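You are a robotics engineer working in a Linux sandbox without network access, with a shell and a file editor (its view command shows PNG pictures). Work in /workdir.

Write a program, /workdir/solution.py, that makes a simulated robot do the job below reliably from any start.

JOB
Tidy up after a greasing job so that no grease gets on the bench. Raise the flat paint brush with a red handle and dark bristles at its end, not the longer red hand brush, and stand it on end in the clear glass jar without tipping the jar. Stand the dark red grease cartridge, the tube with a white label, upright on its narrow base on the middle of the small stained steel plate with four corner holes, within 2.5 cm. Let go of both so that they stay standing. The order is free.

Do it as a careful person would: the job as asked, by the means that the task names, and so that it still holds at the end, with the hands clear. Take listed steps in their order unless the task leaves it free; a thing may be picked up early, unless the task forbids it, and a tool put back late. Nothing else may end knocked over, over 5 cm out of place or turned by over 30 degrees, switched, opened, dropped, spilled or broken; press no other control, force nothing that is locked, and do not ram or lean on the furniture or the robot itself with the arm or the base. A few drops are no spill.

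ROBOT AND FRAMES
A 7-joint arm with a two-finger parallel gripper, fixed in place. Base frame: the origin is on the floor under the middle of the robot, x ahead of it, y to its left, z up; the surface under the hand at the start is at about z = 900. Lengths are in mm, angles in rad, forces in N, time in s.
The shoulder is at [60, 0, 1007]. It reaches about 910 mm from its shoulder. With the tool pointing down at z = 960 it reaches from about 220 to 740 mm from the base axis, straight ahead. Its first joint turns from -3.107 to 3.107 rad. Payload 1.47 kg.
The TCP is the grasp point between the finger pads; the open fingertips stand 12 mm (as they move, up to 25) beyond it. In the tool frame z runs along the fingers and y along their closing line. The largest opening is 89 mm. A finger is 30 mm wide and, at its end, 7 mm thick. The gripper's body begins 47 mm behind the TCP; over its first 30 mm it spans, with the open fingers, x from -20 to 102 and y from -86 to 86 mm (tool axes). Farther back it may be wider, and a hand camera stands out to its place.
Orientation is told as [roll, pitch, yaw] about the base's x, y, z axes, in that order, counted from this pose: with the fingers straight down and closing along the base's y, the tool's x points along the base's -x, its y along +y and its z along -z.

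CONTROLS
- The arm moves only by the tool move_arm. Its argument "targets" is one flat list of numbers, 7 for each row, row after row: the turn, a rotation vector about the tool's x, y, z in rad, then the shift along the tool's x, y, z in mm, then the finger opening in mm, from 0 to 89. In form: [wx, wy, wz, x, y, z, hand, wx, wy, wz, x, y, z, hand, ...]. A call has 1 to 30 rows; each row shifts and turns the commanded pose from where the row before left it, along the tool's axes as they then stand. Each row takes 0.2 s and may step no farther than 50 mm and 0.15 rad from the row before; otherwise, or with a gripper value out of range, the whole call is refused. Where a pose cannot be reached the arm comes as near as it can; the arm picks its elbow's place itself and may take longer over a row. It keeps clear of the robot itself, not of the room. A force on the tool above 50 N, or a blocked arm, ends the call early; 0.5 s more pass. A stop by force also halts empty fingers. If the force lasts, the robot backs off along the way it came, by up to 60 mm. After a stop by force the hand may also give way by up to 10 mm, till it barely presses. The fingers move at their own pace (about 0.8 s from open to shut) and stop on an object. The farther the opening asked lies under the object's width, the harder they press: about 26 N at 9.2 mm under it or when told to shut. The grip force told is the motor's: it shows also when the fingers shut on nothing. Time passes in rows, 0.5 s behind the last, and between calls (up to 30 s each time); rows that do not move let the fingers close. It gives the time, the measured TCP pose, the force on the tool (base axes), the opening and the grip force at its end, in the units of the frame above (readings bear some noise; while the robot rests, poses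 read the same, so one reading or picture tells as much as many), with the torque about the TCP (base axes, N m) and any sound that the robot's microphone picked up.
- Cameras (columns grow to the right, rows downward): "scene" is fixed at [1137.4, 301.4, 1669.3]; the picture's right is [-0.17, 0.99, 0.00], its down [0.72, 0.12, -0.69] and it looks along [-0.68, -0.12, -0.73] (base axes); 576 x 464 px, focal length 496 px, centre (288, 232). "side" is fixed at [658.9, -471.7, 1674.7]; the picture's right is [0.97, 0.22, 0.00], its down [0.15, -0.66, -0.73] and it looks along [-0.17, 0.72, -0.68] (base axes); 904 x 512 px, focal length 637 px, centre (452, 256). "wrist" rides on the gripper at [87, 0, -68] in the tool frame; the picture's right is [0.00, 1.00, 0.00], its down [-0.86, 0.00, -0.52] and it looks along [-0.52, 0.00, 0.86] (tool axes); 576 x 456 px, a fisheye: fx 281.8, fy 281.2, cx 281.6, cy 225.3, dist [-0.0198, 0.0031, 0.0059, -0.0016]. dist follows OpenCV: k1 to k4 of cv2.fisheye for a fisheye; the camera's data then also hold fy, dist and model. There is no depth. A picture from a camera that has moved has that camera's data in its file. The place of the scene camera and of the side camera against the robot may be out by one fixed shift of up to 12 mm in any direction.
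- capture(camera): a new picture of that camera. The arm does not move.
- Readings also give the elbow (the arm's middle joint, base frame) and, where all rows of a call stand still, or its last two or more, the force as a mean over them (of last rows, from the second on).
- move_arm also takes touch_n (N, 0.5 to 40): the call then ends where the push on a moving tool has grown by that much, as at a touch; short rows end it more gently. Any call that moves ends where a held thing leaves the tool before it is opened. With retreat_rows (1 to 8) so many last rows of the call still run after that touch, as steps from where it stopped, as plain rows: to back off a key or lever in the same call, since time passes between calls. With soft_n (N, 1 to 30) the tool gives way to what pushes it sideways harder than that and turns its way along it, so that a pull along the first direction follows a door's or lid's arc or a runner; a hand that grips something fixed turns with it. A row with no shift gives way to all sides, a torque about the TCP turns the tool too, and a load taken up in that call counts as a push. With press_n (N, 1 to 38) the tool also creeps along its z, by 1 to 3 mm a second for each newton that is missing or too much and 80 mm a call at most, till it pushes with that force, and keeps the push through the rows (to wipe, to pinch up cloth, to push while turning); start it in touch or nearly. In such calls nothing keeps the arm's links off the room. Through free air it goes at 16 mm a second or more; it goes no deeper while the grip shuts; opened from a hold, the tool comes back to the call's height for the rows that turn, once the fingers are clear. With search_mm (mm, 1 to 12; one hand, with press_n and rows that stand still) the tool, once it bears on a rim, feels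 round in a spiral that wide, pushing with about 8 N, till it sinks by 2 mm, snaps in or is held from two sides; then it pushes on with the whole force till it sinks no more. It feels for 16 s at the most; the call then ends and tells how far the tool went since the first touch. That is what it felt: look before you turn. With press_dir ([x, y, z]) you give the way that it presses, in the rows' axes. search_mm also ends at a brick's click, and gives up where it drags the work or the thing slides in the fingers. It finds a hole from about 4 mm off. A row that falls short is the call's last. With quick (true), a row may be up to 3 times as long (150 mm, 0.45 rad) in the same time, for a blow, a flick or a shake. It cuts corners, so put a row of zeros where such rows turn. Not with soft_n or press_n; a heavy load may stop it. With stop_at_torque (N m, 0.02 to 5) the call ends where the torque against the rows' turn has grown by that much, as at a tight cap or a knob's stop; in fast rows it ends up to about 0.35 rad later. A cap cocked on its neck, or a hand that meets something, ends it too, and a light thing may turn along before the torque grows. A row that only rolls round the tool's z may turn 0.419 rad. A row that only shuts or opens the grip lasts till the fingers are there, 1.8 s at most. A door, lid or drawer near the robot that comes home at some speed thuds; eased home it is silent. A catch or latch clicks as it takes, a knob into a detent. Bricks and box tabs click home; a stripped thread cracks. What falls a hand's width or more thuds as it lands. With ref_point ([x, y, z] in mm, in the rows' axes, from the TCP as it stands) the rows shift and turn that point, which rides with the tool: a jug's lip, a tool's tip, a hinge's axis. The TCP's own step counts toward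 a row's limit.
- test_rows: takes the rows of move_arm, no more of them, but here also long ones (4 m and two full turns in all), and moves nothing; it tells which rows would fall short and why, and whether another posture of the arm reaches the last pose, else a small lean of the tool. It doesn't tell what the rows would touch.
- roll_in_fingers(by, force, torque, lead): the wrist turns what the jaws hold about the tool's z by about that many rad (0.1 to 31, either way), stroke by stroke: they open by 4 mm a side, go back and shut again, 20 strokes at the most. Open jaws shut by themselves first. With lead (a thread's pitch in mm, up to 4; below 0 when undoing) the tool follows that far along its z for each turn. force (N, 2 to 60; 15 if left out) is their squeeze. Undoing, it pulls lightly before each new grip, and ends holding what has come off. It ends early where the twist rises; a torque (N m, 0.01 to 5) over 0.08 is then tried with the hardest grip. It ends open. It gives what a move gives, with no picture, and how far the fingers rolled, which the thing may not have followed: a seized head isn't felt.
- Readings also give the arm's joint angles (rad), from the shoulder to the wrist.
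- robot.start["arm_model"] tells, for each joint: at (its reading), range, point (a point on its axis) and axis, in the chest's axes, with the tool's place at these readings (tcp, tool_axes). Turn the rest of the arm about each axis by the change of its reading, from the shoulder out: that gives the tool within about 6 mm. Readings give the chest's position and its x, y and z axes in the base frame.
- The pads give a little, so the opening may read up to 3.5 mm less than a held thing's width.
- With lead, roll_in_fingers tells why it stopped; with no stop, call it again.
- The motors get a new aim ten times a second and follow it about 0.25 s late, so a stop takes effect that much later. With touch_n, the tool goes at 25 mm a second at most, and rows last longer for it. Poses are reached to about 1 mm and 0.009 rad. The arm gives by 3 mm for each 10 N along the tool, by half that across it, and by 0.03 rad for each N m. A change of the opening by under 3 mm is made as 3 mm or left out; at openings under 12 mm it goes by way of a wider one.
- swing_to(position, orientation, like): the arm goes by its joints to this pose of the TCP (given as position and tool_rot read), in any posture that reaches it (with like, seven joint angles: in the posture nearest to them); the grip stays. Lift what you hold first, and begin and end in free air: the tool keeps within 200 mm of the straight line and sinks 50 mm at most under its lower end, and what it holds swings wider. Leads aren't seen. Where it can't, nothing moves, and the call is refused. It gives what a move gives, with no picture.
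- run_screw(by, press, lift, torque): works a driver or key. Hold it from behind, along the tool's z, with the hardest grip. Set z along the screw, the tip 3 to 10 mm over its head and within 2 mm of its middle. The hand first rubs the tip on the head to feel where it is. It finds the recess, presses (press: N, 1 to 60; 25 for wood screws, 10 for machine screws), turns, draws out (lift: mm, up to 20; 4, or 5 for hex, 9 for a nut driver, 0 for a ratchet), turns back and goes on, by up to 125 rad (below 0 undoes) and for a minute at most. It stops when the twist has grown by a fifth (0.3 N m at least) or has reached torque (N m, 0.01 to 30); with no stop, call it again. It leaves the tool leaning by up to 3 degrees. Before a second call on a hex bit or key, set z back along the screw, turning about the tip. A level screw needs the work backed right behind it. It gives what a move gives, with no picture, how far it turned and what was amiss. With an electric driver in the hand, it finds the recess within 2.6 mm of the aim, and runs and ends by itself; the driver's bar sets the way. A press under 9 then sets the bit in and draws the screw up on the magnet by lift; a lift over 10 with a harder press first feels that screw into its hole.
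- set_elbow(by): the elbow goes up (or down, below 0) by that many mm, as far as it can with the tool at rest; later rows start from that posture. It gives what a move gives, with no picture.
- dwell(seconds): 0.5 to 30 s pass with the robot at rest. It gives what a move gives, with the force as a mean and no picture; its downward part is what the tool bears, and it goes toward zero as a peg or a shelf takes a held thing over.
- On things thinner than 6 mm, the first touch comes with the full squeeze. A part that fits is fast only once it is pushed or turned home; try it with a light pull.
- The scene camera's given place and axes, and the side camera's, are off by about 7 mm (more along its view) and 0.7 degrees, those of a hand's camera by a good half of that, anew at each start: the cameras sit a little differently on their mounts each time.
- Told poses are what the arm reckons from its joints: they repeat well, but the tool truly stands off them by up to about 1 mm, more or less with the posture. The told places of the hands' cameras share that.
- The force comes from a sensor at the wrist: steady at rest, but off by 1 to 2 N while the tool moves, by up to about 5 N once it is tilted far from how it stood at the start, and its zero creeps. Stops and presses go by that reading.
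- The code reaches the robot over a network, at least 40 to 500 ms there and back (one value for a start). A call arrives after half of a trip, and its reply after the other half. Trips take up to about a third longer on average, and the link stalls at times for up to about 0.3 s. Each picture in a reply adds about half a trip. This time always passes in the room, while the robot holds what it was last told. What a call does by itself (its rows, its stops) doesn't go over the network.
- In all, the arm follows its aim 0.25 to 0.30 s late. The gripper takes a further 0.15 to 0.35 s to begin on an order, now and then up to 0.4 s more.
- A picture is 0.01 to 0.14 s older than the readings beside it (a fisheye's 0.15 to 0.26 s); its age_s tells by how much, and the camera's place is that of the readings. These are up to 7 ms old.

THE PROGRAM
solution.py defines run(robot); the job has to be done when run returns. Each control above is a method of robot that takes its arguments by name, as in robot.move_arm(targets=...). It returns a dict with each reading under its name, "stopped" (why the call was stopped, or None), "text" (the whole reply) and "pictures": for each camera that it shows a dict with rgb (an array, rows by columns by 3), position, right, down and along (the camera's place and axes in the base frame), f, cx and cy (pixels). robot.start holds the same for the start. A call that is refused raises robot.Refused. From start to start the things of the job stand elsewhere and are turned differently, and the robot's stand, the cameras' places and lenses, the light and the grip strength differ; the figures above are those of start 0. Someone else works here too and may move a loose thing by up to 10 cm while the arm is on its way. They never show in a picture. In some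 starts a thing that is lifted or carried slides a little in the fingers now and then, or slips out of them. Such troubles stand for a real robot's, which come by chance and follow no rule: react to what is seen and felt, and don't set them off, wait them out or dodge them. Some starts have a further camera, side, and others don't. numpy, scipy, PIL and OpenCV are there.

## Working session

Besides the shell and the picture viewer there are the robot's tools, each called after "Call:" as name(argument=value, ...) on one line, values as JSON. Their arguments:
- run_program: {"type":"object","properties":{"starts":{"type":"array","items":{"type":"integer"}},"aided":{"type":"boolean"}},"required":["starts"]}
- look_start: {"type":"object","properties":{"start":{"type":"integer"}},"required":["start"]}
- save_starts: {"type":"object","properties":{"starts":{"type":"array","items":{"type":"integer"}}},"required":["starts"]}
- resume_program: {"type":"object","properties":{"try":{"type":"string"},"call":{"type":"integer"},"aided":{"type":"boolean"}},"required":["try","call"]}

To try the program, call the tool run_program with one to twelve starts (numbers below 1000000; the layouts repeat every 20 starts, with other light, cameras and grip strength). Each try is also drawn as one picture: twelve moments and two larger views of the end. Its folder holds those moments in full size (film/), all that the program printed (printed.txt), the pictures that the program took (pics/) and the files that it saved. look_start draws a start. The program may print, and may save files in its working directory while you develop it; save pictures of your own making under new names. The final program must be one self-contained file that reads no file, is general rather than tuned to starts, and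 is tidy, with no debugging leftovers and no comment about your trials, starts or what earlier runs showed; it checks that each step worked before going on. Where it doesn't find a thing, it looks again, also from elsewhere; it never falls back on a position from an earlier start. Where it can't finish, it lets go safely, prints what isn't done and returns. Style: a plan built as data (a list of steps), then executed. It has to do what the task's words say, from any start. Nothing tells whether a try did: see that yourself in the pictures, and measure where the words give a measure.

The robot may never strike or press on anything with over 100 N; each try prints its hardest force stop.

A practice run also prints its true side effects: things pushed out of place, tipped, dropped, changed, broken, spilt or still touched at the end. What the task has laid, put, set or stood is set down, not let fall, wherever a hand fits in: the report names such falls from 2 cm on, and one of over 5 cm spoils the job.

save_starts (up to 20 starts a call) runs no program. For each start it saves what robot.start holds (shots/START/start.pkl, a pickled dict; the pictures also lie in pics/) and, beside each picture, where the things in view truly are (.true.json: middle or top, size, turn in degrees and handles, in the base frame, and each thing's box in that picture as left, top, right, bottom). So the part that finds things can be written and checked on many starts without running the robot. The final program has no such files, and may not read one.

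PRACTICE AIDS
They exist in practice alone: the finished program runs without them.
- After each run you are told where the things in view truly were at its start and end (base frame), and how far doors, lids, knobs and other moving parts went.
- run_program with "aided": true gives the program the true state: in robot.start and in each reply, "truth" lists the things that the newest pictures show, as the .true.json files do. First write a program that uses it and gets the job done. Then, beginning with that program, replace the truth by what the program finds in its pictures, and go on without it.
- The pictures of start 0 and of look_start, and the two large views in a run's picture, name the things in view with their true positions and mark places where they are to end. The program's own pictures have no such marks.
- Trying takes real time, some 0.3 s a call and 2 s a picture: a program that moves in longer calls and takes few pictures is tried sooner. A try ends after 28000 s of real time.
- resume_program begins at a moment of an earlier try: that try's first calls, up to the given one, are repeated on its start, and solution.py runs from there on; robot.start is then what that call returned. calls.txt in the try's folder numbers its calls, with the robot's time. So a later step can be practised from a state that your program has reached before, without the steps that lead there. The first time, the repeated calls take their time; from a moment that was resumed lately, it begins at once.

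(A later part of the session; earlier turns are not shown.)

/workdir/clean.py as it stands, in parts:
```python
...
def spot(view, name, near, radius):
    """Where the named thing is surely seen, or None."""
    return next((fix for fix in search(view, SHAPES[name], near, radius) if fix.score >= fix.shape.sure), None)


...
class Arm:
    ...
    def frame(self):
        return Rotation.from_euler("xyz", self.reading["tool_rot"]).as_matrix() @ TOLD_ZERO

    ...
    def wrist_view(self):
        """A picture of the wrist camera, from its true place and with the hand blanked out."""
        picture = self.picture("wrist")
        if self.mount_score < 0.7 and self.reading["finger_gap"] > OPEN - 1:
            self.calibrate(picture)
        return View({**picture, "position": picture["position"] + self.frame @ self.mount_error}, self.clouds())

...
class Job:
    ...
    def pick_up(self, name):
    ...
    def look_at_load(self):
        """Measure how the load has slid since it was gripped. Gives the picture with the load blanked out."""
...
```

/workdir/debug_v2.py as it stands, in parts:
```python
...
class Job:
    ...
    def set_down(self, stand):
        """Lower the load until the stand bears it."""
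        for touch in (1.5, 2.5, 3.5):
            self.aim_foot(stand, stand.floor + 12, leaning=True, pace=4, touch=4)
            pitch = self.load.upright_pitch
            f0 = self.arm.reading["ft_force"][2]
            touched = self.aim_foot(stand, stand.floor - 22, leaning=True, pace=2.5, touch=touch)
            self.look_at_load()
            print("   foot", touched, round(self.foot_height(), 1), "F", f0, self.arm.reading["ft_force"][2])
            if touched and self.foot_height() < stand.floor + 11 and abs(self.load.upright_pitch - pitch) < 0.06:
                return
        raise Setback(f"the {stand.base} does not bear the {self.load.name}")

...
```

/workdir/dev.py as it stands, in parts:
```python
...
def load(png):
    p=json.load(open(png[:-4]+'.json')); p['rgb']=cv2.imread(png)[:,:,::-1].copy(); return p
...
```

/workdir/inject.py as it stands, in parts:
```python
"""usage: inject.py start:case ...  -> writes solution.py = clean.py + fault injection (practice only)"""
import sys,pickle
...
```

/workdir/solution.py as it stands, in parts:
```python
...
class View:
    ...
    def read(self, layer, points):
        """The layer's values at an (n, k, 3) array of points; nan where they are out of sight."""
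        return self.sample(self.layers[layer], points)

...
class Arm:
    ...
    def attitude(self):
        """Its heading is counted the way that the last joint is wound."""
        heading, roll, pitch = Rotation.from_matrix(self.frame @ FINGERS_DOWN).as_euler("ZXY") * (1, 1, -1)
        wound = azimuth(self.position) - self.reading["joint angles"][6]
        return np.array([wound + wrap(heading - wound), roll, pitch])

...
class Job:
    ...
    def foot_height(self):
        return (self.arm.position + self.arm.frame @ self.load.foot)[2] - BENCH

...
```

View /workdir/runs/018_start101/film.png

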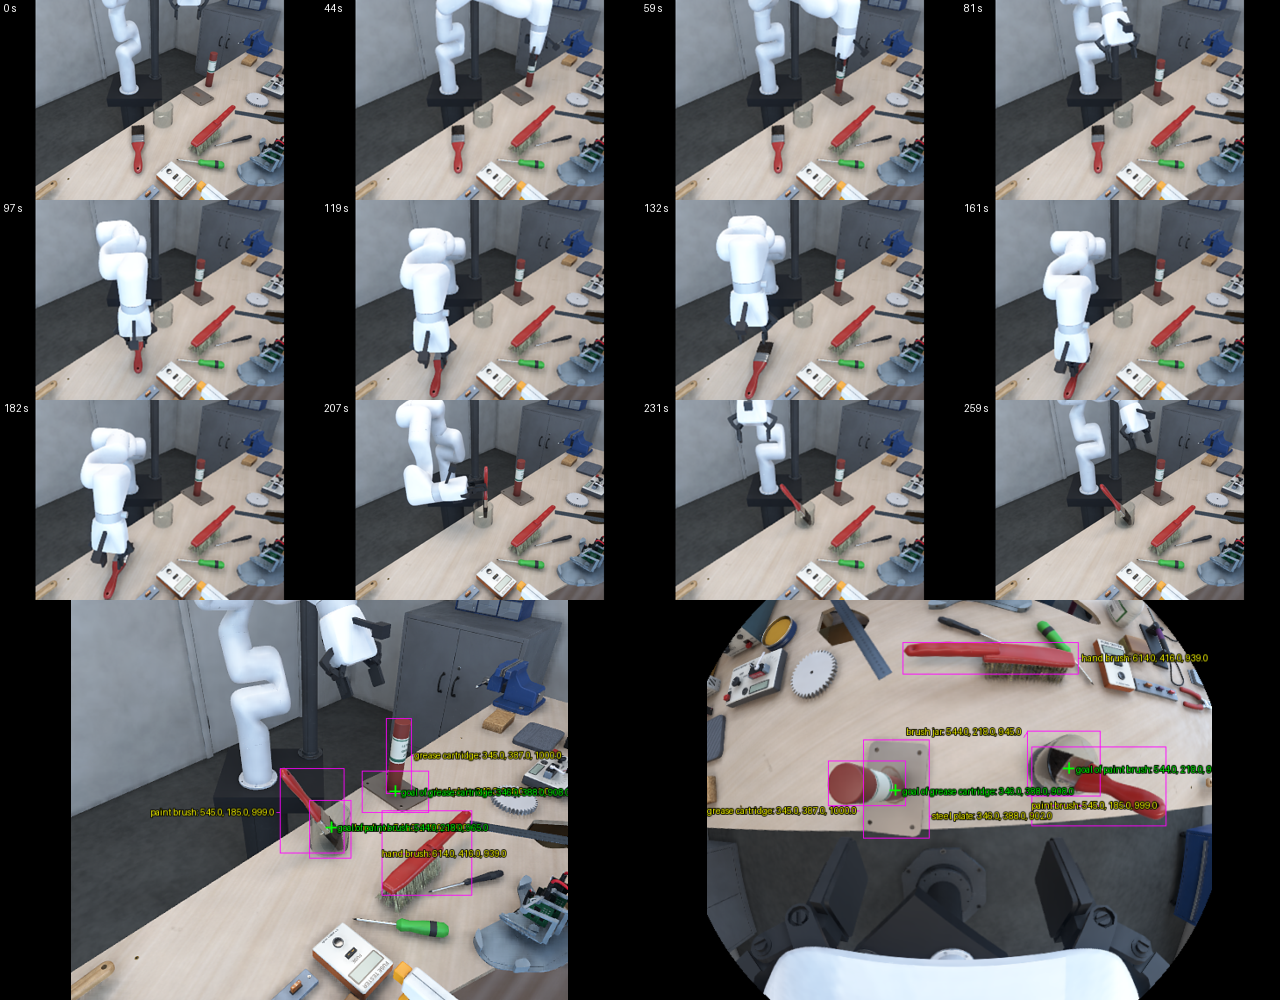

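View /workdir/runs/018_start105/film.png

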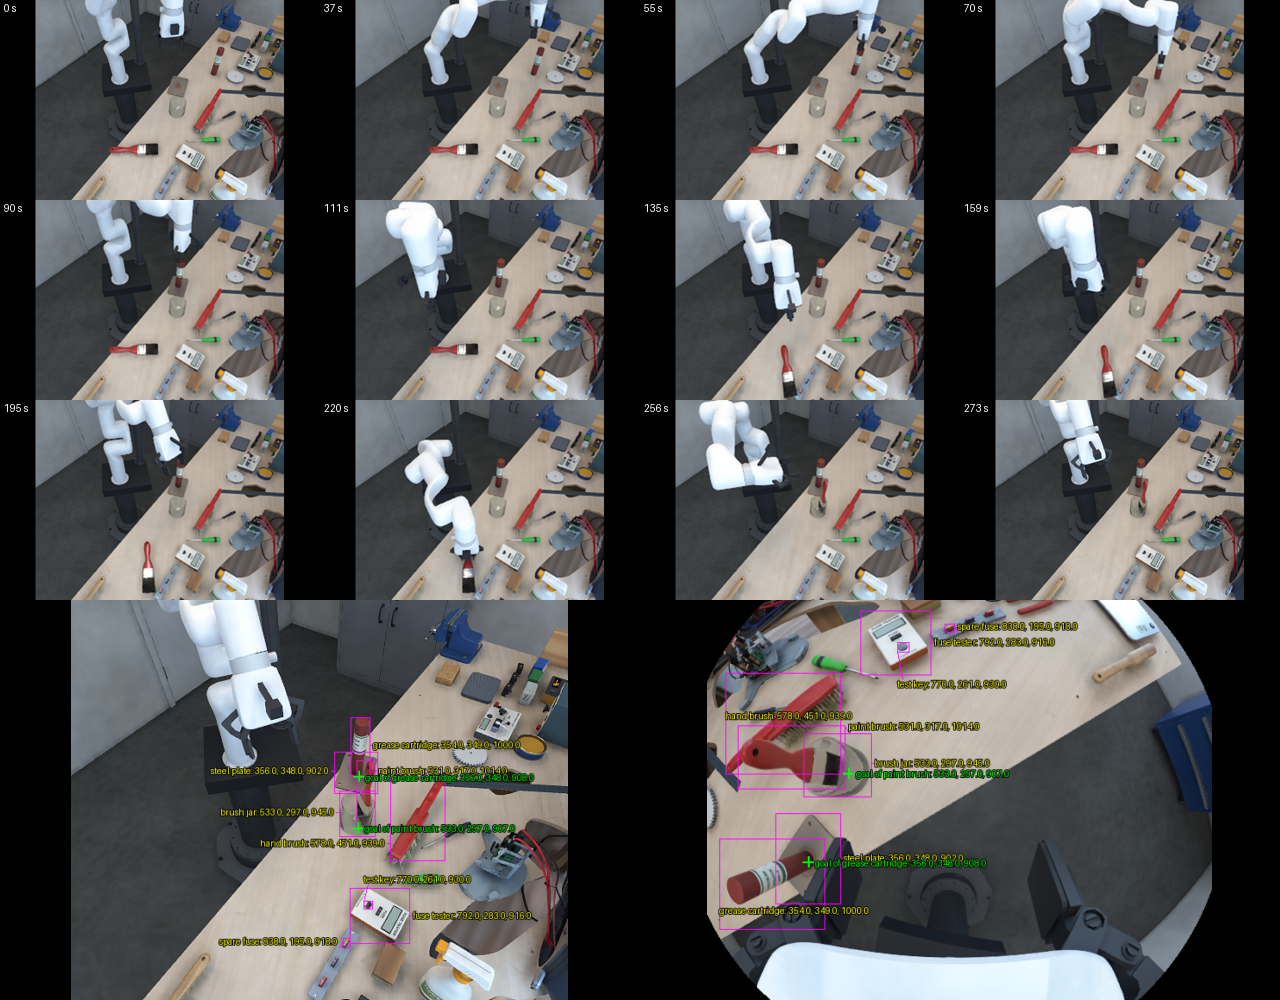

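```bash
cd /workdir/runs && cut -c1-190 018_start101/calls.txt | sed -n 30,130p; ls 018_start101/pics | tr '\n' ' '; ls 018_start101/film
```

```text
30 81.2 s move_arm
31 81.2 s capture
32 84.1 s move_arm
33 84.2 s capture
34 87.7 s move_arm
35 90.5 s move_arm
36 90.6 s capture
37 96.8 s move_arm
38 100.5 s move_arm
39 101.3 s move_arm
40 101.3 s capture
41 103.5 s move_arm
42 104.6 s move_arm
43 104.7 s capture
44 109.9 s move_arm
45 111.5 s move_arm
46 112.8 s move_arm
47 112.9 s capture
48 118.5 s move_arm
49 122.6 s move_arm
50 123.4 s move_arm
51 123.5 s capture
52 125.0 s move_arm
53 125.1 s capture
54 126.7 s move_arm
55 128.0 s move_arm
56 128.8 s move_arm
57 130.3 s move_arm
58 132.1 s move_arm
59 133.7 s move_arm
60 134.5 s move_arm
61 136.8 s move_arm
62 136.9 s capture
63 140.3 s move_arm
64 140.3 s capture
65 143.4 s move_arm
66 146.2 s move_arm
67 146.2 s capture
68 152.0 s move_arm
69 155.8 s move_arm
70 156.6 s move_arm
71 156.7 s capture
72 158.7 s move_arm
73 158.8 s capture
74 160.6 s move_arm
75 161.3 s move_arm
76 162.9 s move_arm
77 164.7 s move_arm
78 166.8 s move_arm
79 167.6 s move_arm
80 169.8 s move_arm
81 169.8 s capture
82 173.4 s move_arm
83 173.5 s capture
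84 175.7 s move_arm
85 178.5 s move_arm
86 178.5 s capture
87 182.0 s move_arm
88 186.1 s move_arm
89 186.8 s move_arm
90 186.9 s capture
91 189.2 s move_arm
92 189.2 s capture
93 190.8 s move_arm
94 192.7 s move_arm
95 196.1 s move_arm
96 196.1 s capture
97 201.3 s move_arm
98 201.4 s capture
99 202.5 s move_arm
100 206.3 s move_arm
101 206.3 s capture
102 206.8 s capture
103 206.9 s capture
104 210.5 s move_arm
105 212.5 s move_arm
106 212.5 s capture
107 214.3 s move_arm
108 216.2 s move_arm
109 216.3 s capture
110 218.2 s move_arm
111 220.2 s move_arm
112 220.3 s capture
113 222.0 s move_arm
114 225.0 s move_arm
115 226.6 s move_arm
116 227.6 s move_arm
117 230.6 s swing_to
118 231.6 s move_arm
119 231.6 s capture
120 238.6 s move_arm
121 238.6 s capture
122 244.0 s move_arm
123 244.0 s capture
124 251.9 s move_arm
125 252.0 s capture
126 259.2 s move_arm
127 259.3 s capture
000_scene.json 000_scene.png 000_side.json 000_side.png 000_wrist.json 000_wrist.png 003_wrist.json 003_wrist.png 005_wrist.json 005_wrist.png 009_wrist.json 009_wrist.png 013_wrist.json 013_wrist.png 015_wrist.json 015_wrist.png 020_wrist.json 020_wrist.png 026_wrist.json 026_wrist.png 030_wrist.json 030_wrist.png 036_wrist.json 036_wrist.png 039_wrist.json 039_wrist.png 041_wrist.json 041_wrist.png 045_wrist.json 045_wrist.png 050_wrist.json 050_wrist.png 054_wrist.json 054_wrist.png 059_wrist.json 059_wrist.png 064_wrist.json 064_wrist.png 067_wrist.json 067_wrist.png 077_wrist.json 077_wrist.png 080_wrist.json 080_wrist.png 083_wrist.json 083_wrist.png 088_wrist.json 088_wrist.png 090_wrist.json 090_wrist.png 100_wrist.json 100_wrist.png 102_wrist.json 102_wrist.png 105_wrist.json 105_wrist.png 110_wrist.json 110_wrist.png 112_wrist.json 112_wrist.png 117_wrist.json 117_wrist.png 119_wrist.json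 119_wrist.png 123_wrist.json 123_wrist.png 124_scene.json 124_scene.png 125_side.json 125_side.png 128_wrist.json 128_wrist.png 131_wrist.json 131_wrist.png 135_wrist.json 135_wrist.png 143_wrist.json 143_wrist.png 145_wrist.json 145_wrist.png 148_wrist.json 148_wrist.png 150_wrist.json 150_wrist.png 153_wrist.json 153_wrist.png 00_0s.png
01_44s.png
02_59s.png
03_81s.png
04_97s.png
05_119s.png
06_132s.png
07_161s.png
08_182s.png
09_207s.png
10_231s.png
11_259s.png
```

```bash
cd /workdir && python - <<'EOF'
from PIL import Image, ImageDraw
fs = ['112_wrist','117_wrist','119_wrist','123_wrist','128_wrist','131_wrist','135_wrist','125_side', '143_wrist']
W,H=500,396
im = Image.new('RGB',(W*3,H*3))
for i,f in enumerate(fs):
    p = Image.open(f'runs/018_start101/pics/{f}.png').convert('RGB')
    p.thumbnail((W,H))
    ImageDraw.Draw(p).text((5,5),f,fill=(255,255,0))
    im.paste(p,((i%3)*W,(i//3)*H))
im.save('view/s101.png')
EOF
cat runs/018_start101/pics/135_wrist.json | head -c 900
```

```text
{"position": [544.5, 136.0, 1122.7], "right": [1.0, -0.0081, -0.0011], "down": [-0.0041, -0.3719, -0.9282], "along": [0.007, 0.9283, -0.372], "f": 281.8, "cx": 281.6, "cy": 225.3, "fy": 281.2, "dist": [-0.0198, 0.0031, 0.0059, -0.0016], "model": "fisheye", "age_s": 0.199}
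```

View /workdir/view/s101.png

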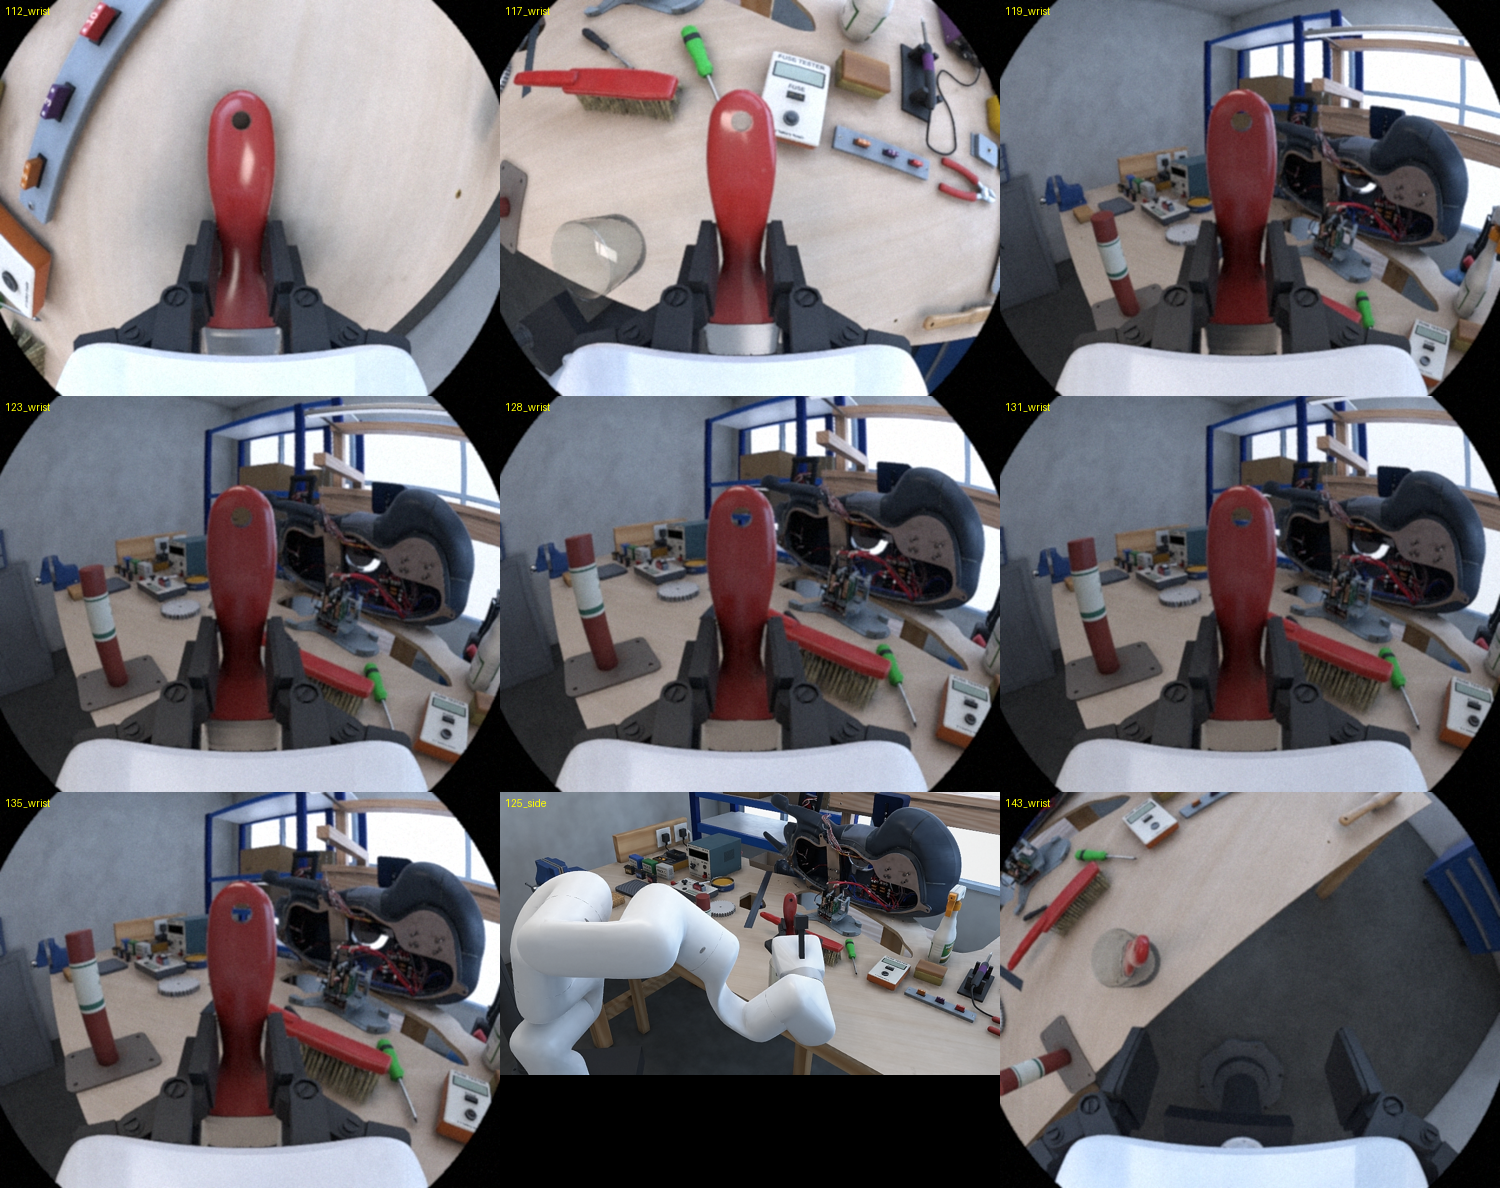

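```bash
cd /workdir && python - <<'EOF'
s = open('debug_v2.py').read()
s = s.replace('''print("   foot", touched, round(self.foot_height(), 1), "F", f0, self.arm.reading["ft_force"][2])''',
 '''print("   foot", touched, round(self.foot_height(), 1), "F", f0, self.arm.reading["ft_force"][2], "pitch", round(pitch,3), round(self.load.upright_pitch,3), self.arm.attitude.round(2), self.load.first_fit.round(2), self.load.attitude.round(2))''')
open('solution.py','w').write(s)
EOF
```

```text
(no output)
```

Call:
run_program(starts=[101], aided=false)

```text
start 101: the program ran to its end; ended at 180 s after 86 calls; force stops 0; side effects: none; picture: runs/019_start101/film.png
truly, at the start (base frame, mm): paint brush middle [683.0, 115.0, 908.0], turned -176.0 degrees; brush jar middle [543.0, 211.0, 945.0], turned -10.0 degrees; grease cartridge middle [254.0, 465.0, 995.0], turned 160.0 degrees; steel plate middle [346.0, 388.0, 902.0], turned 37.0 degrees
truly, at the end (base frame, mm): paint brush middle [546.0, 239.0, 1014.0], turned -90.0 degrees; brush jar middle [546.0, 213.0, 945.0], turned -5.0 degrees; grease cartridge middle [346.0, 389.0, 1000.0], turned 147.0 degrees; steel plate middle [346.0, 388.0, 902.0], turned 37.0 degrees
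truly, parts that move: servo horn turns from -70 (shut) to 70 (open) degrees: 22 at the start, 22 to 22 on the way, 22 at the end; sweep key slides from 0 (shut) to 2 (open) mm: -0 at the start, -0 to -0 on the way, -0 at the end; servo dial turns from 0 (shut) to 120 (open) degrees: 0 at the start, 0 to 0 on the way, 0 at the end; servo tester switch slides from 0 (shut) to 10 (open) mm: 0 at the start, 0 to 0 on the way, 0 at the end; test key slides from 0 (shut) to 2 (open) mm: -0 at the start, -0 to -0 on the way, -0 at the end; flux remover bottle trigger turns from 0 (shut) to 20 (open) degrees: -0 at the start, -0 to -0 on the way, -0 at the end
the cartridge is at [255. 466. 995.] (match 0.76)
the plate is at [348. 392. 905.] (match 0.78)
   L0.67 0,0,0.00   L0.68 -12,-0,-0.01   beside 0.96
   L0.69 -12,-0,-0.00   L0.69 -11,-0,-0.00   foot True 5.7 F -1.6 -1.9 pitch -0.0 -0.002 [ 0.93 -0.   -0.  ] [ 1.88  0.19  0.69 -0.01] [ 1.18  0.   -0.  ]
the cartridge stands 2 mm from the middle of the plate (0.84 0.76)
the jar is at [546. 214. 945.] (match 0.99)
the brush is at [689. 115. 908.] (match 0.76)
   L0.70 0,0,0.00setback: stopped in row 4: the held thing left the tool; the commanded pose is now the measured one
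   G 0.0 16.8   G 0.0 16.9
the jar is at [546. 213. 945.] (match 0.98)
the brush is at [688. 114. 908.] (match 0.80)
   L0.69 0,0,0.00   L0.70 -1,-1,0.06   beside 0.75
   L0.66 1,-1,0.03   L0.66 0,-1,0.03   L0.69 -1,-1,0.01   foot True 7.7 F -0.4 0.8 pitch 1.539 1.556 [1.56 0.01 1.46] [-1.28  1.19  0.9   0.03] [ 0.07  0.   -0.  ]
   in jar 0.88 12
the brush stands in the jar
the cartridge stands 3 mm from the middle of the plate (0.86 0.75)
   in jar 0.87 13
the brush stands in the jar
both stand as they should
```

Call:
save_starts(starts=[101])

```text
shots/101: start.pkl, pics/000_scene.true.json, pics/000_wrist.true.json, pics/000_side.true.json
```

```bash
cd /workdir && cp clean.py solution.py && ls && cat data.py | head -40 && ls runs
```

```text
aided1.py
cal.py
cal2.py
cal3.py
clean.py
data.py
debug_v2.py
dev.py
ev1.py
ev2.py
ev3.py
ev4.py
fing.py
inject.py
kin.py
mont.py
old_v1.py
ov.py
pics
runs
shots
solution.py
start0
stat1.py
stat2.py
stat3.py
stat4.py
summ.py
t1.py
t10.py
t11.py
t12.py
t2.py
t3.py
t4.py
t5.py
t6.py
t7.py
t8.py
t9.py
view
vis.py
import glob,json,pickle,os,numpy as np
from dev import load
NAMES={'paint brush':'brush','brush jar':'jar','grease cartridge':'cartridge','steel plate':'plate'}
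def shots(starts=None):
    for d in sorted(glob.glob('shots/*'),key=lambda d:int(d.split('/')[1])):
        s=int(d.split('/')[1])
        if starts is not None and s not in starts: continue
        T={}
        for f in glob.glob(d+'/pics/*.true.json'):
            for o in json.load(open(f))['things']:
                if o['name'] in NAMES: T[NAMES[o['name']]]=o
        yield s,pickle.load(open(d+'/start.pkl','rb')),T
def runpics(pat='*',tags=None):
    for d in sorted(glob.glob('runs/'+pat)):
        if not os.path.exists(d+'/log.json'): continue
        L=json.load(open(d+'/log.json')); F=[f for f in sorted(glob.glob(d+'/pics/*.png')) if '/000_' not in f]
        if len(L)!=len(F): continue
        for l,f in zip(L,F):
            if tags is None or l['tag'] in tags:
                yield f,l,{NAMES[k]:v for k,v in l['truth'].items()}
002_start0
003_start0
003_start8
005_start0
005_start1
005_start6
005_start8
006_start0
006_start2
006_start3
006_start4
006_start5
006_start7
007_start2
008_start6
009_start0
009_start6
009_start8
010_start41
010_start42
010_start43
010_start44
010_start45
010_start48
011_start49
011_start50
011_start51
011_start52
011_start65
011_start67
012_start53
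012_start54
012_start55
012_start56
012_start57
012_start58
012_start59
013_start20
013_start21
013_start22
013_start23
013_start24
013_start25
014_start21
014_start27
014_start29
014_start37
015_start60
015_start61
015_start62
015_start63
015_start64
015_start66
015_start68
015_start71
016_start68
017_start69
017_start70
017_start72
017_start73
017_start74
017_start75
017_start88
018_start100
018_start101
018_start102
018_start103
018_start104
018_start105
018_start106
018_start107
018_start108
018_start109
019_start101
```

```bash
cd /workdir && cat dev.py | head -30; cat > t13.py <<'EOF'
import pickle, json, numpy as np, sys
from PIL import Image
from scipy.spatial.transform import Rotation
import clean as C
np.set_printoptions(precision=2, suppress=True, linewidth=200)
def pic(run, name):
    p = json.load(open(f'runs/{run}/pics/{name}.json')); p['rgb'] = np.array(Image.open(f'runs/{run}/pics/{name}.png').convert('RGB')); return p
class Fake:
    class Refused(Exception): pass
    def __init__(s, start): s.start = start; s.now = None
    def capture(s, camera): return {'pictures': {camera: s.now}}
def setup(start):
    st = pickle.load(open(f'shots/{start}/start.pkl', 'rb'))
    rb = Fake(st); job = C.Job.__new__(C.Job); job.arm = arm = C.Arm(rb); job.known = {}; job.load = None
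    w = st['pictures']['wrist']
    axes = np.array([w['right'], w['down'], w['along']]).T
    M = arm.frame.T @ axes; off = arm.frame.T @ (np.array(w['position']) - arm.position)
    def show(p, gap):
        A = np.array([p['right'], p['down'], p['along']]).T
        F = Rotation.from_matrix(A @ M.T).as_matrix()
        arm.reading = {**arm.reading, 'position': np.array(p['position']) - F @ off, 'tool_rot': Rotation.from_matrix(F @ C.TOLD_ZERO).as_euler('xyz'), 'finger_gap': gap, 'gripper_force': 17}
        rb.now = p
    arm.grip = lambda o: None
    job.carry = lambda *a, **k: None
    return job, show
if __name__ == '__main__':
    run = '018_start101'
    job, show = setup(101); arm = job.arm
    print(arm.mount_score, arm.mount_error)
    show(pic(run, '105_wrist'), 44)
    fix = C.spot(arm.wrist_view(), 'brush', np.array([776, 53, 908.]), 130); print(fix.score, fix.centre)
    job.known['brush'] = fix
    show(pic(run, '112_wrist'), 24)
    job.pick_up('brush'); L = job.load
    print('first', L.first_fit, 'att', L.attitude, 'up', L.upright_pitch)
    for n in ['117', '119', '123', '128', '131', '135']:
        show(pic(run, n + '_wrist'), 24)
        job.look_at_load()
        print(n, L.slide, 'up', round(L.upright_pitch, 3), 'att', arm.attitude, 'foot', arm.position + arm.frame @ L.foot)
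EOF
python t13.py
```

```text
import json, cv2, numpy as np
def load(png):
    p=json.load(open(png[:-4]+'.json')); p['rgb']=cv2.imread(png)[:,:,::-1].copy(); return p
def proj(p,P):
    A=np.array([p['right'],p['down'],p['along']],float); c=(np.asarray(P,float)-np.array(p['position']))@A.T
    if p.get('model')=='fisheye':
        r=np.hypot(c[...,0],c[...,1])+1e-9; t=np.arctan2(r,c[...,2]); k=p['dist']; t2=t*t
        s=t*(1+t2*(k[0]+t2*(k[1]+t2*(k[2]+t2*k[3]))))/r
    else: s=1/np.maximum(c[...,2],1)
    return np.stack([p['cx']+p['f']*s*c[...,0],p['cy']+p.get('fy',p['f'])*s*c[...,1]],-1)
def rect(p,o,u,v,nu,nv,res):
    a,b=np.meshgrid((np.arange(nu)-nu/2)*res,(np.arange(nv)-nv/2)*res)
    uv=proj(p,np.array(o)+a[...,None]*np.array(u)+b[...,None]*np.array(v)).astype(np.float32)
    return cv2.remap(p['rgb'],uv[...,0],uv[...,1],cv2.INTER_CUBIC)
def grid(im,res,step=10):
    im=im[:,:,::-1].copy(); h,w=im.shape[:2]
    for k in range(-30,31):
        x=int(w/2+k*step/res); y=int(h/2+k*step/res); c=(0,255,0) if k%5==0 else (255,255,0)
        cv2.line(im,(x,0),(x,14),c,1); cv2.line(im,(0,y),(14,y),c,1)
        for j in range(-30,31):
            cv2.circle(im,(x,int(h/2+j*step/res)),1 if (k%5 or j%5) else 2,c,-1)
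    return im
0.8319699764251709 [ 0.47  1.69 -2.44]
0.9236563444137573 [776.89  51.99 908.5 ]
first [-0.68 -0.1   1.99  0.07] att [-0.16 -0.    0.24] up 1.813598432816637
117 [-0.08 -0.   -1.54  0.05] up 1.765 att [1.02 0.   0.54] foot [ 629.52   43.54 1012.43]
119 [ 0.23 -0.   -2.73  0.01] up 1.809 att [1.56 0.   1.77] foot [ 544.46  205.96 1013.96]
123 [ 0.24 -0.   -2.96  0.  ] up 1.811 att [ 1.56 -0.    1.77] foot [545.23 211.85 949.57]
128 [-0.01 -0.   -1.7   0.04] up 1.775 att [1.56 0.   1.74] foot [545.42 231.62 906.79]
131 [ 0.22  0.   -2.44  0.02] up 1.797 att [1.57 0.   1.77] foot [544.   233.39 906.42]
135 [-0.15 -0.   -3.25 -0.01] up 1.825 att [1.56 0.   1.73] foot [545.05 225.01 907.19]
```

```bash
cd /workdir && for d in runs/01[1-79]*; do echo -n "$d: "; sed -n '/the brush is at/,$p' $d/printed.txt | tr '\n' ' ' | grep -oE "L[0-9.]+ -?[0-9]+,-?[0-9]+,-?[0-9.]+|foot [A-Za-z]+ -?[0-9.]+|in jar [0-9.]+ [0-9]+|setback|brush is at" | sed 's/brush is at/|/; s/^L0//' | tr '\n' ' '; echo; done; python -c "
import json
for o in json.load(open('shots/101/pics/000_scene.true.json'))['things']:
    if o['name'] in ('paint brush','brush jar'): print(o)"
```

```text
runs/011_start49: | .63 0,0,0.00 .63 -2,1,0.08 .65 -3,-2,0.13 .59 -3,-1,0.06 .62 -3,0,0.04 foot True 6.1 in jar 0.84 9 in jar 0.84 9 
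runs/011_start50: | .71 0,0,0.00 .74 -1,0,-0.00 .69 3,1,0.06 .67 4,1,0.06 .70 4,1,0.06 foot True 12.8 in jar 0.86 13 in jar 0.86 14 
runs/011_start51: | .67 0,0,0.00 .70 0,2,0.10 .71 0,2,0.08 .71 -0,2,0.09 .72 -0,2,0.09 foot True 8.1 in jar 0.95 14 in jar 0.95 13 
runs/011_start52: | .62 0,0,0.00 .65 -3,-1,0.15 .65 -4,-1,0.17 .59 -3,-1,0.16 .60 -3,-2,0.16 foot True 6.4 in jar 0.86 18 in jar 0.86 18 
runs/011_start65: | .69 0,0,0.00 .74 -1,1,-0.00 .67 -1,0,-0.01 .67 -1,-0,-0.00 .69 -1,-1,-0.00 foot True 12.5 in jar 0.91 8 in jar 0.91 8 
runs/011_start67: | .63 0,0,0.00 .72 -0,1,-0.01 .69 -2,0,-0.02 .71 -1,0,-0.02 .72 -1,0,-0.02 foot True 5.0 in jar 0.9 11 in jar 0.9 11 
runs/012_start53: | .68 0,0,0.00 .65 3,-1,0.11 .65 4,-1,0.08 .65 4,-1,0.08 .64 4,-1,0.08 foot True 6.5 in jar 0.8 14 in jar 0.81 14 
runs/012_start54: | .68 0,0,0.00 .73 -0,-1,-0.02 .69 2,-0,-0.02 .70 1,0,-0.01 .67 1,-0,-0.03 foot True 11.0 in jar 0.89 16 in jar 0.89 16 
runs/012_start55: | .67 0,0,0.00 .72 -4,-1,0.10 .71 -2,-2,0.08 .71 -3,-1,0.10 .66 -3,-1,0.10 foot True 10.9 in jar 0.9 10 in jar 0.9 10 
runs/012_start56: | .69 0,0,0.00 .69 2,-1,-0.02 .65 7,-0,0.06 .65 7,0,0.07 .64 7,-2,0.04 foot True 1.7 in jar 0.88 14 in jar 0.88 13 
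runs/012_start57: | .66 0,0,0.00 .70 0,-0,0.00 .66 2,-0,-0.02 .65 0,-0,-0.01 .69 2,-0,-0.03 foot True 4.5 in jar 0.88 10 in jar 0.88 11 
runs/012_start58: | .71 0,0,0.00 .71 0,-0,-0.01 .77 1,-0,-0.01 .72 1,-0,-0.01 .69 0,-0,-0.01 foot True 8.7 in jar 0.85 9 in jar 0.86 9 
runs/012_start59: | .69 0,0,0.00 .77 1,-0,0.00 .71 1,-1,-0.02 .72 1,-1,-0.02 .72 2,-0,-0.02 foot True 2.6 in jar 0.91 12 in jar 0.91 11 
runs/013_start20: | .68 0,0,0.00 setback | .66 0,0,0.00 .69 -1,-0,0.08 .68 -0,-0,0.06 .67 -1,-1,0.06 .69 -0,-1,0.05 foot True 9.6 in jar 0.9 4 in jar 0.9 4 
runs/013_start21: | setback | setback | setback | | setback | setback | setback in jar 0.3 37 in jar 0.28 32 in jar 0.39 36 in jar 0.28 28 setback | setback | setback | setback | setback | | setback | setback in jar 0.3 36 in jar 0.29 32 in jar 0.41 31 in jar 0.28 28 setback 
runs/013_start22: | .70 0,0,0.00 setback | .70 0,0,0.00 .67 1,-0,-0.00 .63 6,-0,-0.03 .65 5,-1,-0.01 setback | .70 0,0,0.00 setback | .70 0,0,0.00 .64 2,-1,-0.00 .65 3,-1,-0.04 .65 3,-1,-0.02 .64 2,-1,0.00 setback | .72 0,0,0.00 .61 3,-1,0.01 .63 4,0,0.01 .62 4,-0,0.00 .64 4,0,0.00 foot True 3.4 in jar 0.95 15 in jar 0.95 14 
runs/013_start23: | .69 0,0,0.00 .77 -0,0,-0.00 .72 1,0,-0.02 .75 0,0,-0.01 .74 1,0,-0.01 .72 1,0,-0.02 .76 1,0,-0.01 .72 1,0,-0.02 .72 1,0,-0.03 .74 1,1,-0.02 foot True 6.3 in jar 0.85 20 in jar 0.85 20 
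runs/013_start24: | .69 0,0,0.00 .77 1,-1,0.00 .74 2,-1,-0.03 .74 1,-1,-0.02 .75 2,-2,-0.02 foot True 10.0 in jar 0.91 7 in jar 0.9 6 
runs/013_start25: | .69 0,0,0.00 .75 -0,0,-0.00 setback | .70 0,0,0.00 .77 -0,-0,0.03 .73 1,-1,0.04 .74 -0,-0,0.04 .75 -0,-0,0.04 foot True 10.0 in jar 0.91 18 in jar 0.91 17 
runs/014_start21: | .70 0,0,0.00 .68 1,-1,-0.02 setback | .70 0,0,0.00 .61 1,1,0.10 .63 1,1,0.10 .64 2,1,0.12 .62 2,1,0.12 foot True 6.9 in jar 0.89 14 in jar 0.89 13 
runs/014_start27: | .63 0,0,0.00 .68 -1,-1,0.03 .67 -0,-1,0.04 .70 37,-1,0.03 .67 37,-2,0.02 foot True 12.7 in jar 0.88 14 in jar 0.9 13 
runs/014_start29: | .63 0,0,0.00 .70 0,0,-0.01 .68 2,-0,-0.03 setback | .61 0,0,0.00 .69 1,-0,-0.03 .68 1,-0,-0.03 .67 0,1,-0.02 .67 1,0,-0.03 foot True 6.8 in jar 0.84 17 in jar 0.84 16 
runs/014_start37: | .67 0,0,0.00 setback | .69 0,0,0.00 .70 0,-1,0.01 .67 1,-1,-0.02 .64 0,-0,-0.01 .66 1,-0,-0.01 foot True 7.0 in jar 0.88 12 in jar 0.89 11 
runs/015_start60: | .68 0,0,0.00 .70 0,-0,0.01 .65 1,0,0.00 .67 1,0,0.01 .66 1,0,-0.00 foot True 8.4 in jar 0.88 11 in jar 0.88 11 
runs/015_start61: | .68 0,0,0.00 .70 1,-1,-0.01 .67 1,-2,-0.04 .66 2,-1,-0.02 .69 1,-1,-0.02 foot True 4.6 in jar 0.9 10 in jar 0.9 10 
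runs/015_start62: | .70 0,0,0.00 .64 1,-1,-0.00 .66 1,-1,-0.03 .61 2,0,0.01 .65 1,-1,-0.03 foot True 9.0 in jar 0.94 13 in jar 0.95 12 
runs/015_start63: | .65 0,0,0.00 setback | .66 0,0,0.00 .70 5,-3,0.01 .68 5,-1,-0.02 .67 6,-2,-0.02 .67 5,-1,-0.02 foot True 4.2 in jar 0.82 19 in jar 0.83 18 
runs/015_start64: | .62 0,0,0.00 .70 1,-0,-0.00 .65 2,-1,0.05 .65 2,-1,0.06 .67 2,-3,0.02 foot True 7.0 in jar 0.9 11 in jar 0.89 12 
runs/015_start66: | .63 0,0,0.00 .69 1,-1,-0.01 .66 3,-2,-0.04 .68 2,-2,-0.04 .63 1,-1,-0.02 foot True 6.9 in jar 0.93 13 in jar 0.93 13 
runs/015_start68: | .67 0,0,0.00 setback | .67 0,0,0.00 .70 0,-1,-0.01 .70 3,-2,-0.02 .66 1,-2,-0.02 .67 2,-2,-0.02 foot True 6.3 in jar 0.95 16 in jar 0.94 16 
runs/015_start71: | .68 0,0,0.00 .68 -2,-1,-0.05 .64 1,-1,-0.06 .65 1,-1,-0.07 .64 0,-2,-0.10 foot True 8.1 in jar 0.95 14 in jar 0.94 14 
runs/016_start68: 
runs/017_start69: | .60 0,0,0.00 .67 0,-2,-0.04 .65 -1,-1,0.02 .67 -1,-1,0.03 .68 -1,-2,0.01 foot True 9.5 in jar 0.85 16 in jar 0.85 14 
runs/017_start70: | .67 0,0,0.00 .70 1,-0,-0.00 .69 2,-1,-0.04 .70 1,-1,-0.04 .70 1,-0,-0.04 foot True 7.5 in jar 0.84 17 in jar 0.85 17 
runs/017_start72: | .64 0,0,0.00 .65 -1,-0,0.12 .65 -2,1,0.20 .62 -2,1,0.20 .61 -3,2,0.21 foot True 11.4 in jar 0.89 11 in jar 0.89 10 
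runs/017_start73: | .68 0,0,0.00 .70 0,-1,0.01 .70 2,-2,-0.04 .70 2,-1,-0.04 .70 2,-1,-0.04 foot True 7.1 in jar 0.86 13 in jar 0.86 14 
runs/017_start74: | .67 0,0,0.00 .69 1,-1,0.00 .66 1,-1,-0.02 .64 1,-1,-0.02 .69 1,-1,-0.02 foot True 7.0 in jar 0.88 17 in jar 0.89 15 
runs/017_start75: | .66 0,0,0.00 .63 -0,-0,-0.01 .66 5,-2,-0.05 .69 5,-1,-0.03 .69 5,-2,-0.05 foot True 5.3 in jar 0.88 17 in jar 0.88 17 
runs/017_start88: | .67 0,0,0.00 .69 3,-2,-0.05 .69 3,-1,-0.05 .67 3,-2,-0.07 .70 3,-2,-0.06 foot True 4.7 in jar 0.93 19 in jar 0.94 18 
runs/019_start101: | .70 0,0,0.00 setback | .69 0,0,0.00 .70 -1,-1,0.06 .66 1,-1,0.03 .66 0,-1,0.03 .69 -1,-1,0.01 foot True 7.7 in jar 0.88 12 in jar 0.87 13 
{'name': 'paint brush', 'centre': [683.0, 115.0, 908.0], 'size': [220.0, 51.0, 17.0], 'yaw': -176.0, 'tilt': 0, 'foot_top_z': [900.0, 917.0], 'handles': [[747.0, 120.0, 908.0]], 'box': [222, 290, 253, 403]}
{'name': 'brush jar', 'centre': [543.0, 211.0, 945.0], 'size': [84.0, 84.0, 90.0], 'yaw': -10.0, 'tilt': 0, 'foot_top_z': [900.0, 990.0], 'box': [272, 232, 320, 299]}
```

```bash
cd /workdir && cat > solution.py <<'EOF'
import numpy as np
def run(robot):
    def look(tag):
        r = robot.capture(camera="wrist")
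        print(tag, [(t["name"], t["centre"], t.get("tilt"), t.get("yaw")) for t in r.get("truth", []) if t["name"] in ("paint brush", "brush jar")])
    look("held")
    r = robot.move_arm(targets=[0,0,0,0,0,0,60]); print(r["position"], r["tool_rot"], r["ft_force"], r["finger_gap"])
    look("open")
    robot.move_arm(targets=[0,0,0,1.2,0,-11.6,60]*2)
    look("back 23")
    robot.move_arm(targets=[0,0,0,1.2,0,-11.6,60]*10)
    look("back 140")
EOF
```

```text
(no output)
```

Call:
resume_program(try="018_start101", call=112, aided=true)

```text
start 101: the program ran to its end; ended at 226 s after 7 calls; force stops 0; side effects: none; picture: runs/021_start101/film.png
truly, at the start (base frame, mm): paint brush middle [683.0, 115.0, 908.0], turned -176.0 degrees; brush jar middle [543.0, 211.0, 945.0], turned -10.0 degrees; grease cartridge middle [254.0, 465.0, 995.0], turned 160.0 degrees; steel plate middle [346.0, 388.0, 902.0], turned 37.0 degrees
truly, at the end (base frame, mm): paint brush middle [545.0, 244.0, 1014.0], turned -91.0 degrees; brush jar middle [544.0, 218.0, 945.0], turned -2.0 degrees; grease cartridge middle [345.0, 387.0, 1000.0], turned 147.0 degrees; steel plate middle [346.0, 388.0, 902.0], turned 37.0 degrees; test key middle [805.0, 226.0, 930.0], slid to -0.0 (shut 0.0, open 2.0); hand brush middle [614.0, 416.0, 939.0], turned -45.0 degrees; fuse tester middle [827.0, 248.0, 916.0], turned -45.0 degrees; spare fuse middle [873.0, 159.0, 918.0], turned -45.0 degrees; spare fuse middle [905.0, 128.0, 918.0], turned -45.0 degrees; screwdriver middle [757.0, 336.0, 910.0], turned -100.0 degrees; spare fuse middle [937.0, 96.0, 918.0], turned -45.0 degrees; felt block middle [933.0, 234.0, 918.0], turned -41.0 degrees
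truly, parts that move: servo horn turns from -70 (shut) to 70 (open) degrees: 22 at the start, 22 to 22 on the way, 22 at the end; sweep key slides from 0 (shut) to 2 (open) mm: -0 at the start, -0 to -0 on the way, -0 at the end; servo dial turns from 0 (shut) to 120 (open) degrees: 0 at the start, 0 to 0 on the way, 0 at the end; servo tester switch slides from 0 (shut) to 10 (open) mm: 0 at the start, 0 to 0 on the way, 0 at the end; test key slides from 0 (shut) to 2 (open) mm: -0 at the start, -0 to -0 on the way, -0 at the end; flux remover bottle trigger turns from 0 (shut) to 20 (open) degrees: -0 at the start, -0 to -0 on the way, -0 at the end
held [('paint brush', [545.0, 237.0, 1014.0], 88, -88.0), ('brush jar', [544.0, 218.0, 945.0], 0, -2.0)]
[544.7, 217.6, 1049.4] [3.142, 1.407, 1.562] [-0.3, -0.1, 0.3] 59.7
open [('paint brush', [545.0, 244.0, 1014.0], 85, -91.0), ('brush jar', [544.0, 218.0, 945.0], 0, -2.0)]
back 23 [('paint brush', [545.0, 244.0, 1014.0], 85, -91.0), ('brush jar', [544.0, 218.0, 945.0], 0, -2.0)]
back 140 [('paint brush', [545.0, 244.0, 1014.0], 85, -91.0), ('brush jar', [544.0, 218.0, 945.0], 0, -2.0)]
```

```bash
cd /workdir && cat > solution.py <<'EOF'
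def run(robot):
    s = robot.start
    print(s["position"], s["tool_rot"], s["joint angles"], s["elbow"], s["finger_gap"])
    r = robot.capture(camera="scene")
    print([(t["name"], t["centre"], t.get("tilt"), t.get("yaw")) for t in r.get("truth", []) if t["name"] in ("paint brush", "brush jar")])
EOF
```

```text
(no output)
```

Call:
resume_program(try="018_start101", call=116, aided=true)

```text
start 101: the program ran to its end; ended at 228 s after 1 calls; force stops 0; side effects: none; picture: runs/022_start101/film.png
truly, at the start (base frame, mm): paint brush middle [683.0, 115.0, 908.0], turned -176.0 degrees; brush jar middle [543.0, 211.0, 945.0], turned -10.0 degrees; grease cartridge middle [254.0, 465.0, 995.0], turned 160.0 degrees; steel plate middle [346.0, 388.0, 902.0], turned 37.0 degrees
truly, at the end (base frame, mm): paint brush middle [545.0, 185.0, 999.0], turned 91.0 degrees; brush jar middle [544.0, 218.0, 945.0], turned -2.0 degrees; grease cartridge middle [345.0, 387.0, 1000.0], turned 147.0 degrees; steel plate middle [346.0, 388.0, 902.0], turned 37.0 degrees; test key middle [805.0, 226.0, 930.0], slid to -0.0 (shut 0.0, open 2.0); hand brush middle [614.0, 416.0, 939.0], turned -45.0 degrees
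truly, parts that move: test key slides from 0 (shut) to 2 (open) mm: -0 at the start, -0 to -0 on the way, -0 at the end
[543.7, 78.0, 1249.9] [-3.134, 1.412, 1.569] [-0.55, 0.154, 0.176, 1.792, 1.566, 1.96, -1.909] [147.0, -41.9, 1288.9] 88.5
[('paint brush', [545.0, 185.0, 999.0], 122, 91.0), ('brush jar', [544.0, 218.0, 945.0], 0, -2.0)]
```

Call:
resume_program(try="018_start101", call=113, aided=true)

```text
start 101: the program ran to its end; ended at 222 s after 1 calls; force stops 0; side effects: grease brush is still touched; picture: runs/023_start101/film.png
truly, at the start (base frame, mm): paint brush middle [683.0, 115.0, 908.0], turned -176.0 degrees; brush jar middle [543.0, 211.0, 945.0], turned -10.0 degrees; grease cartridge middle [254.0, 465.0, 995.0], turned 160.0 degrees; steel plate middle [346.0, 388.0, 902.0], turned 37.0 degrees
truly, at the end (base frame, mm): paint brush middle [545.0, 196.0, 1009.0], turned 90.0 degrees; brush jar middle [544.0, 218.0, 945.0], turned -2.0 degrees; grease cartridge middle [345.0, 387.0, 1000.0], turned 147.0 degrees; steel plate middle [346.0, 388.0, 902.0], turned 37.0 degrees; hand brush middle [614.0, 416.0, 939.0], turned -45.0 degrees; test key middle [805.0, 226.0, 930.0], slid to -0.0 (shut 0.0, open 2.0); screwdriver middle [757.0, 336.0, 910.0], turned -100.0 degrees; fuse tester middle [827.0, 248.0, 916.0], turned -45.0 degrees; screwdriver middle [657.0, 483.0, 906.0], turned -73.0 degrees; spare fuse middle [873.0, 159.0, 918.0], turned -45.0 degrees; spare fuse middle [905.0, 128.0, 918.0], turned -45.0 degrees; felt block middle [933.0, 234.0, 918.0], turned -41.0 degrees; right board plug middle [760.0, 566.0, 1001.0], turned -45.0 degrees; left board plug middle [742.0, 594.0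, 1004.0], turned -45.0 degrees; controller tray middle [768.0, 568.0, 949.0], turned -45.0 degrees; spare fuse middle [937.0, 96.0, 918.0], turned -45.0 degrees
truly, parts that move: test key slides from 0 (shut) to 2 (open) mm: -0 at the start, -0 to -0 on the way, -0 at the end
[544.5, 217.4, 1049.3] [3.142, 1.407, 1.562] [-0.344, 0.347, 0.293, 2.075, 1.573, 1.658, -2.4] [203.0, -35.0, 1266.1] 59.7
[('paint brush', [545.0, 196.0, 1009.0], 110, 90.0), ('brush jar', [544.0, 218.0, 945.0], 0, -2.0)]
```

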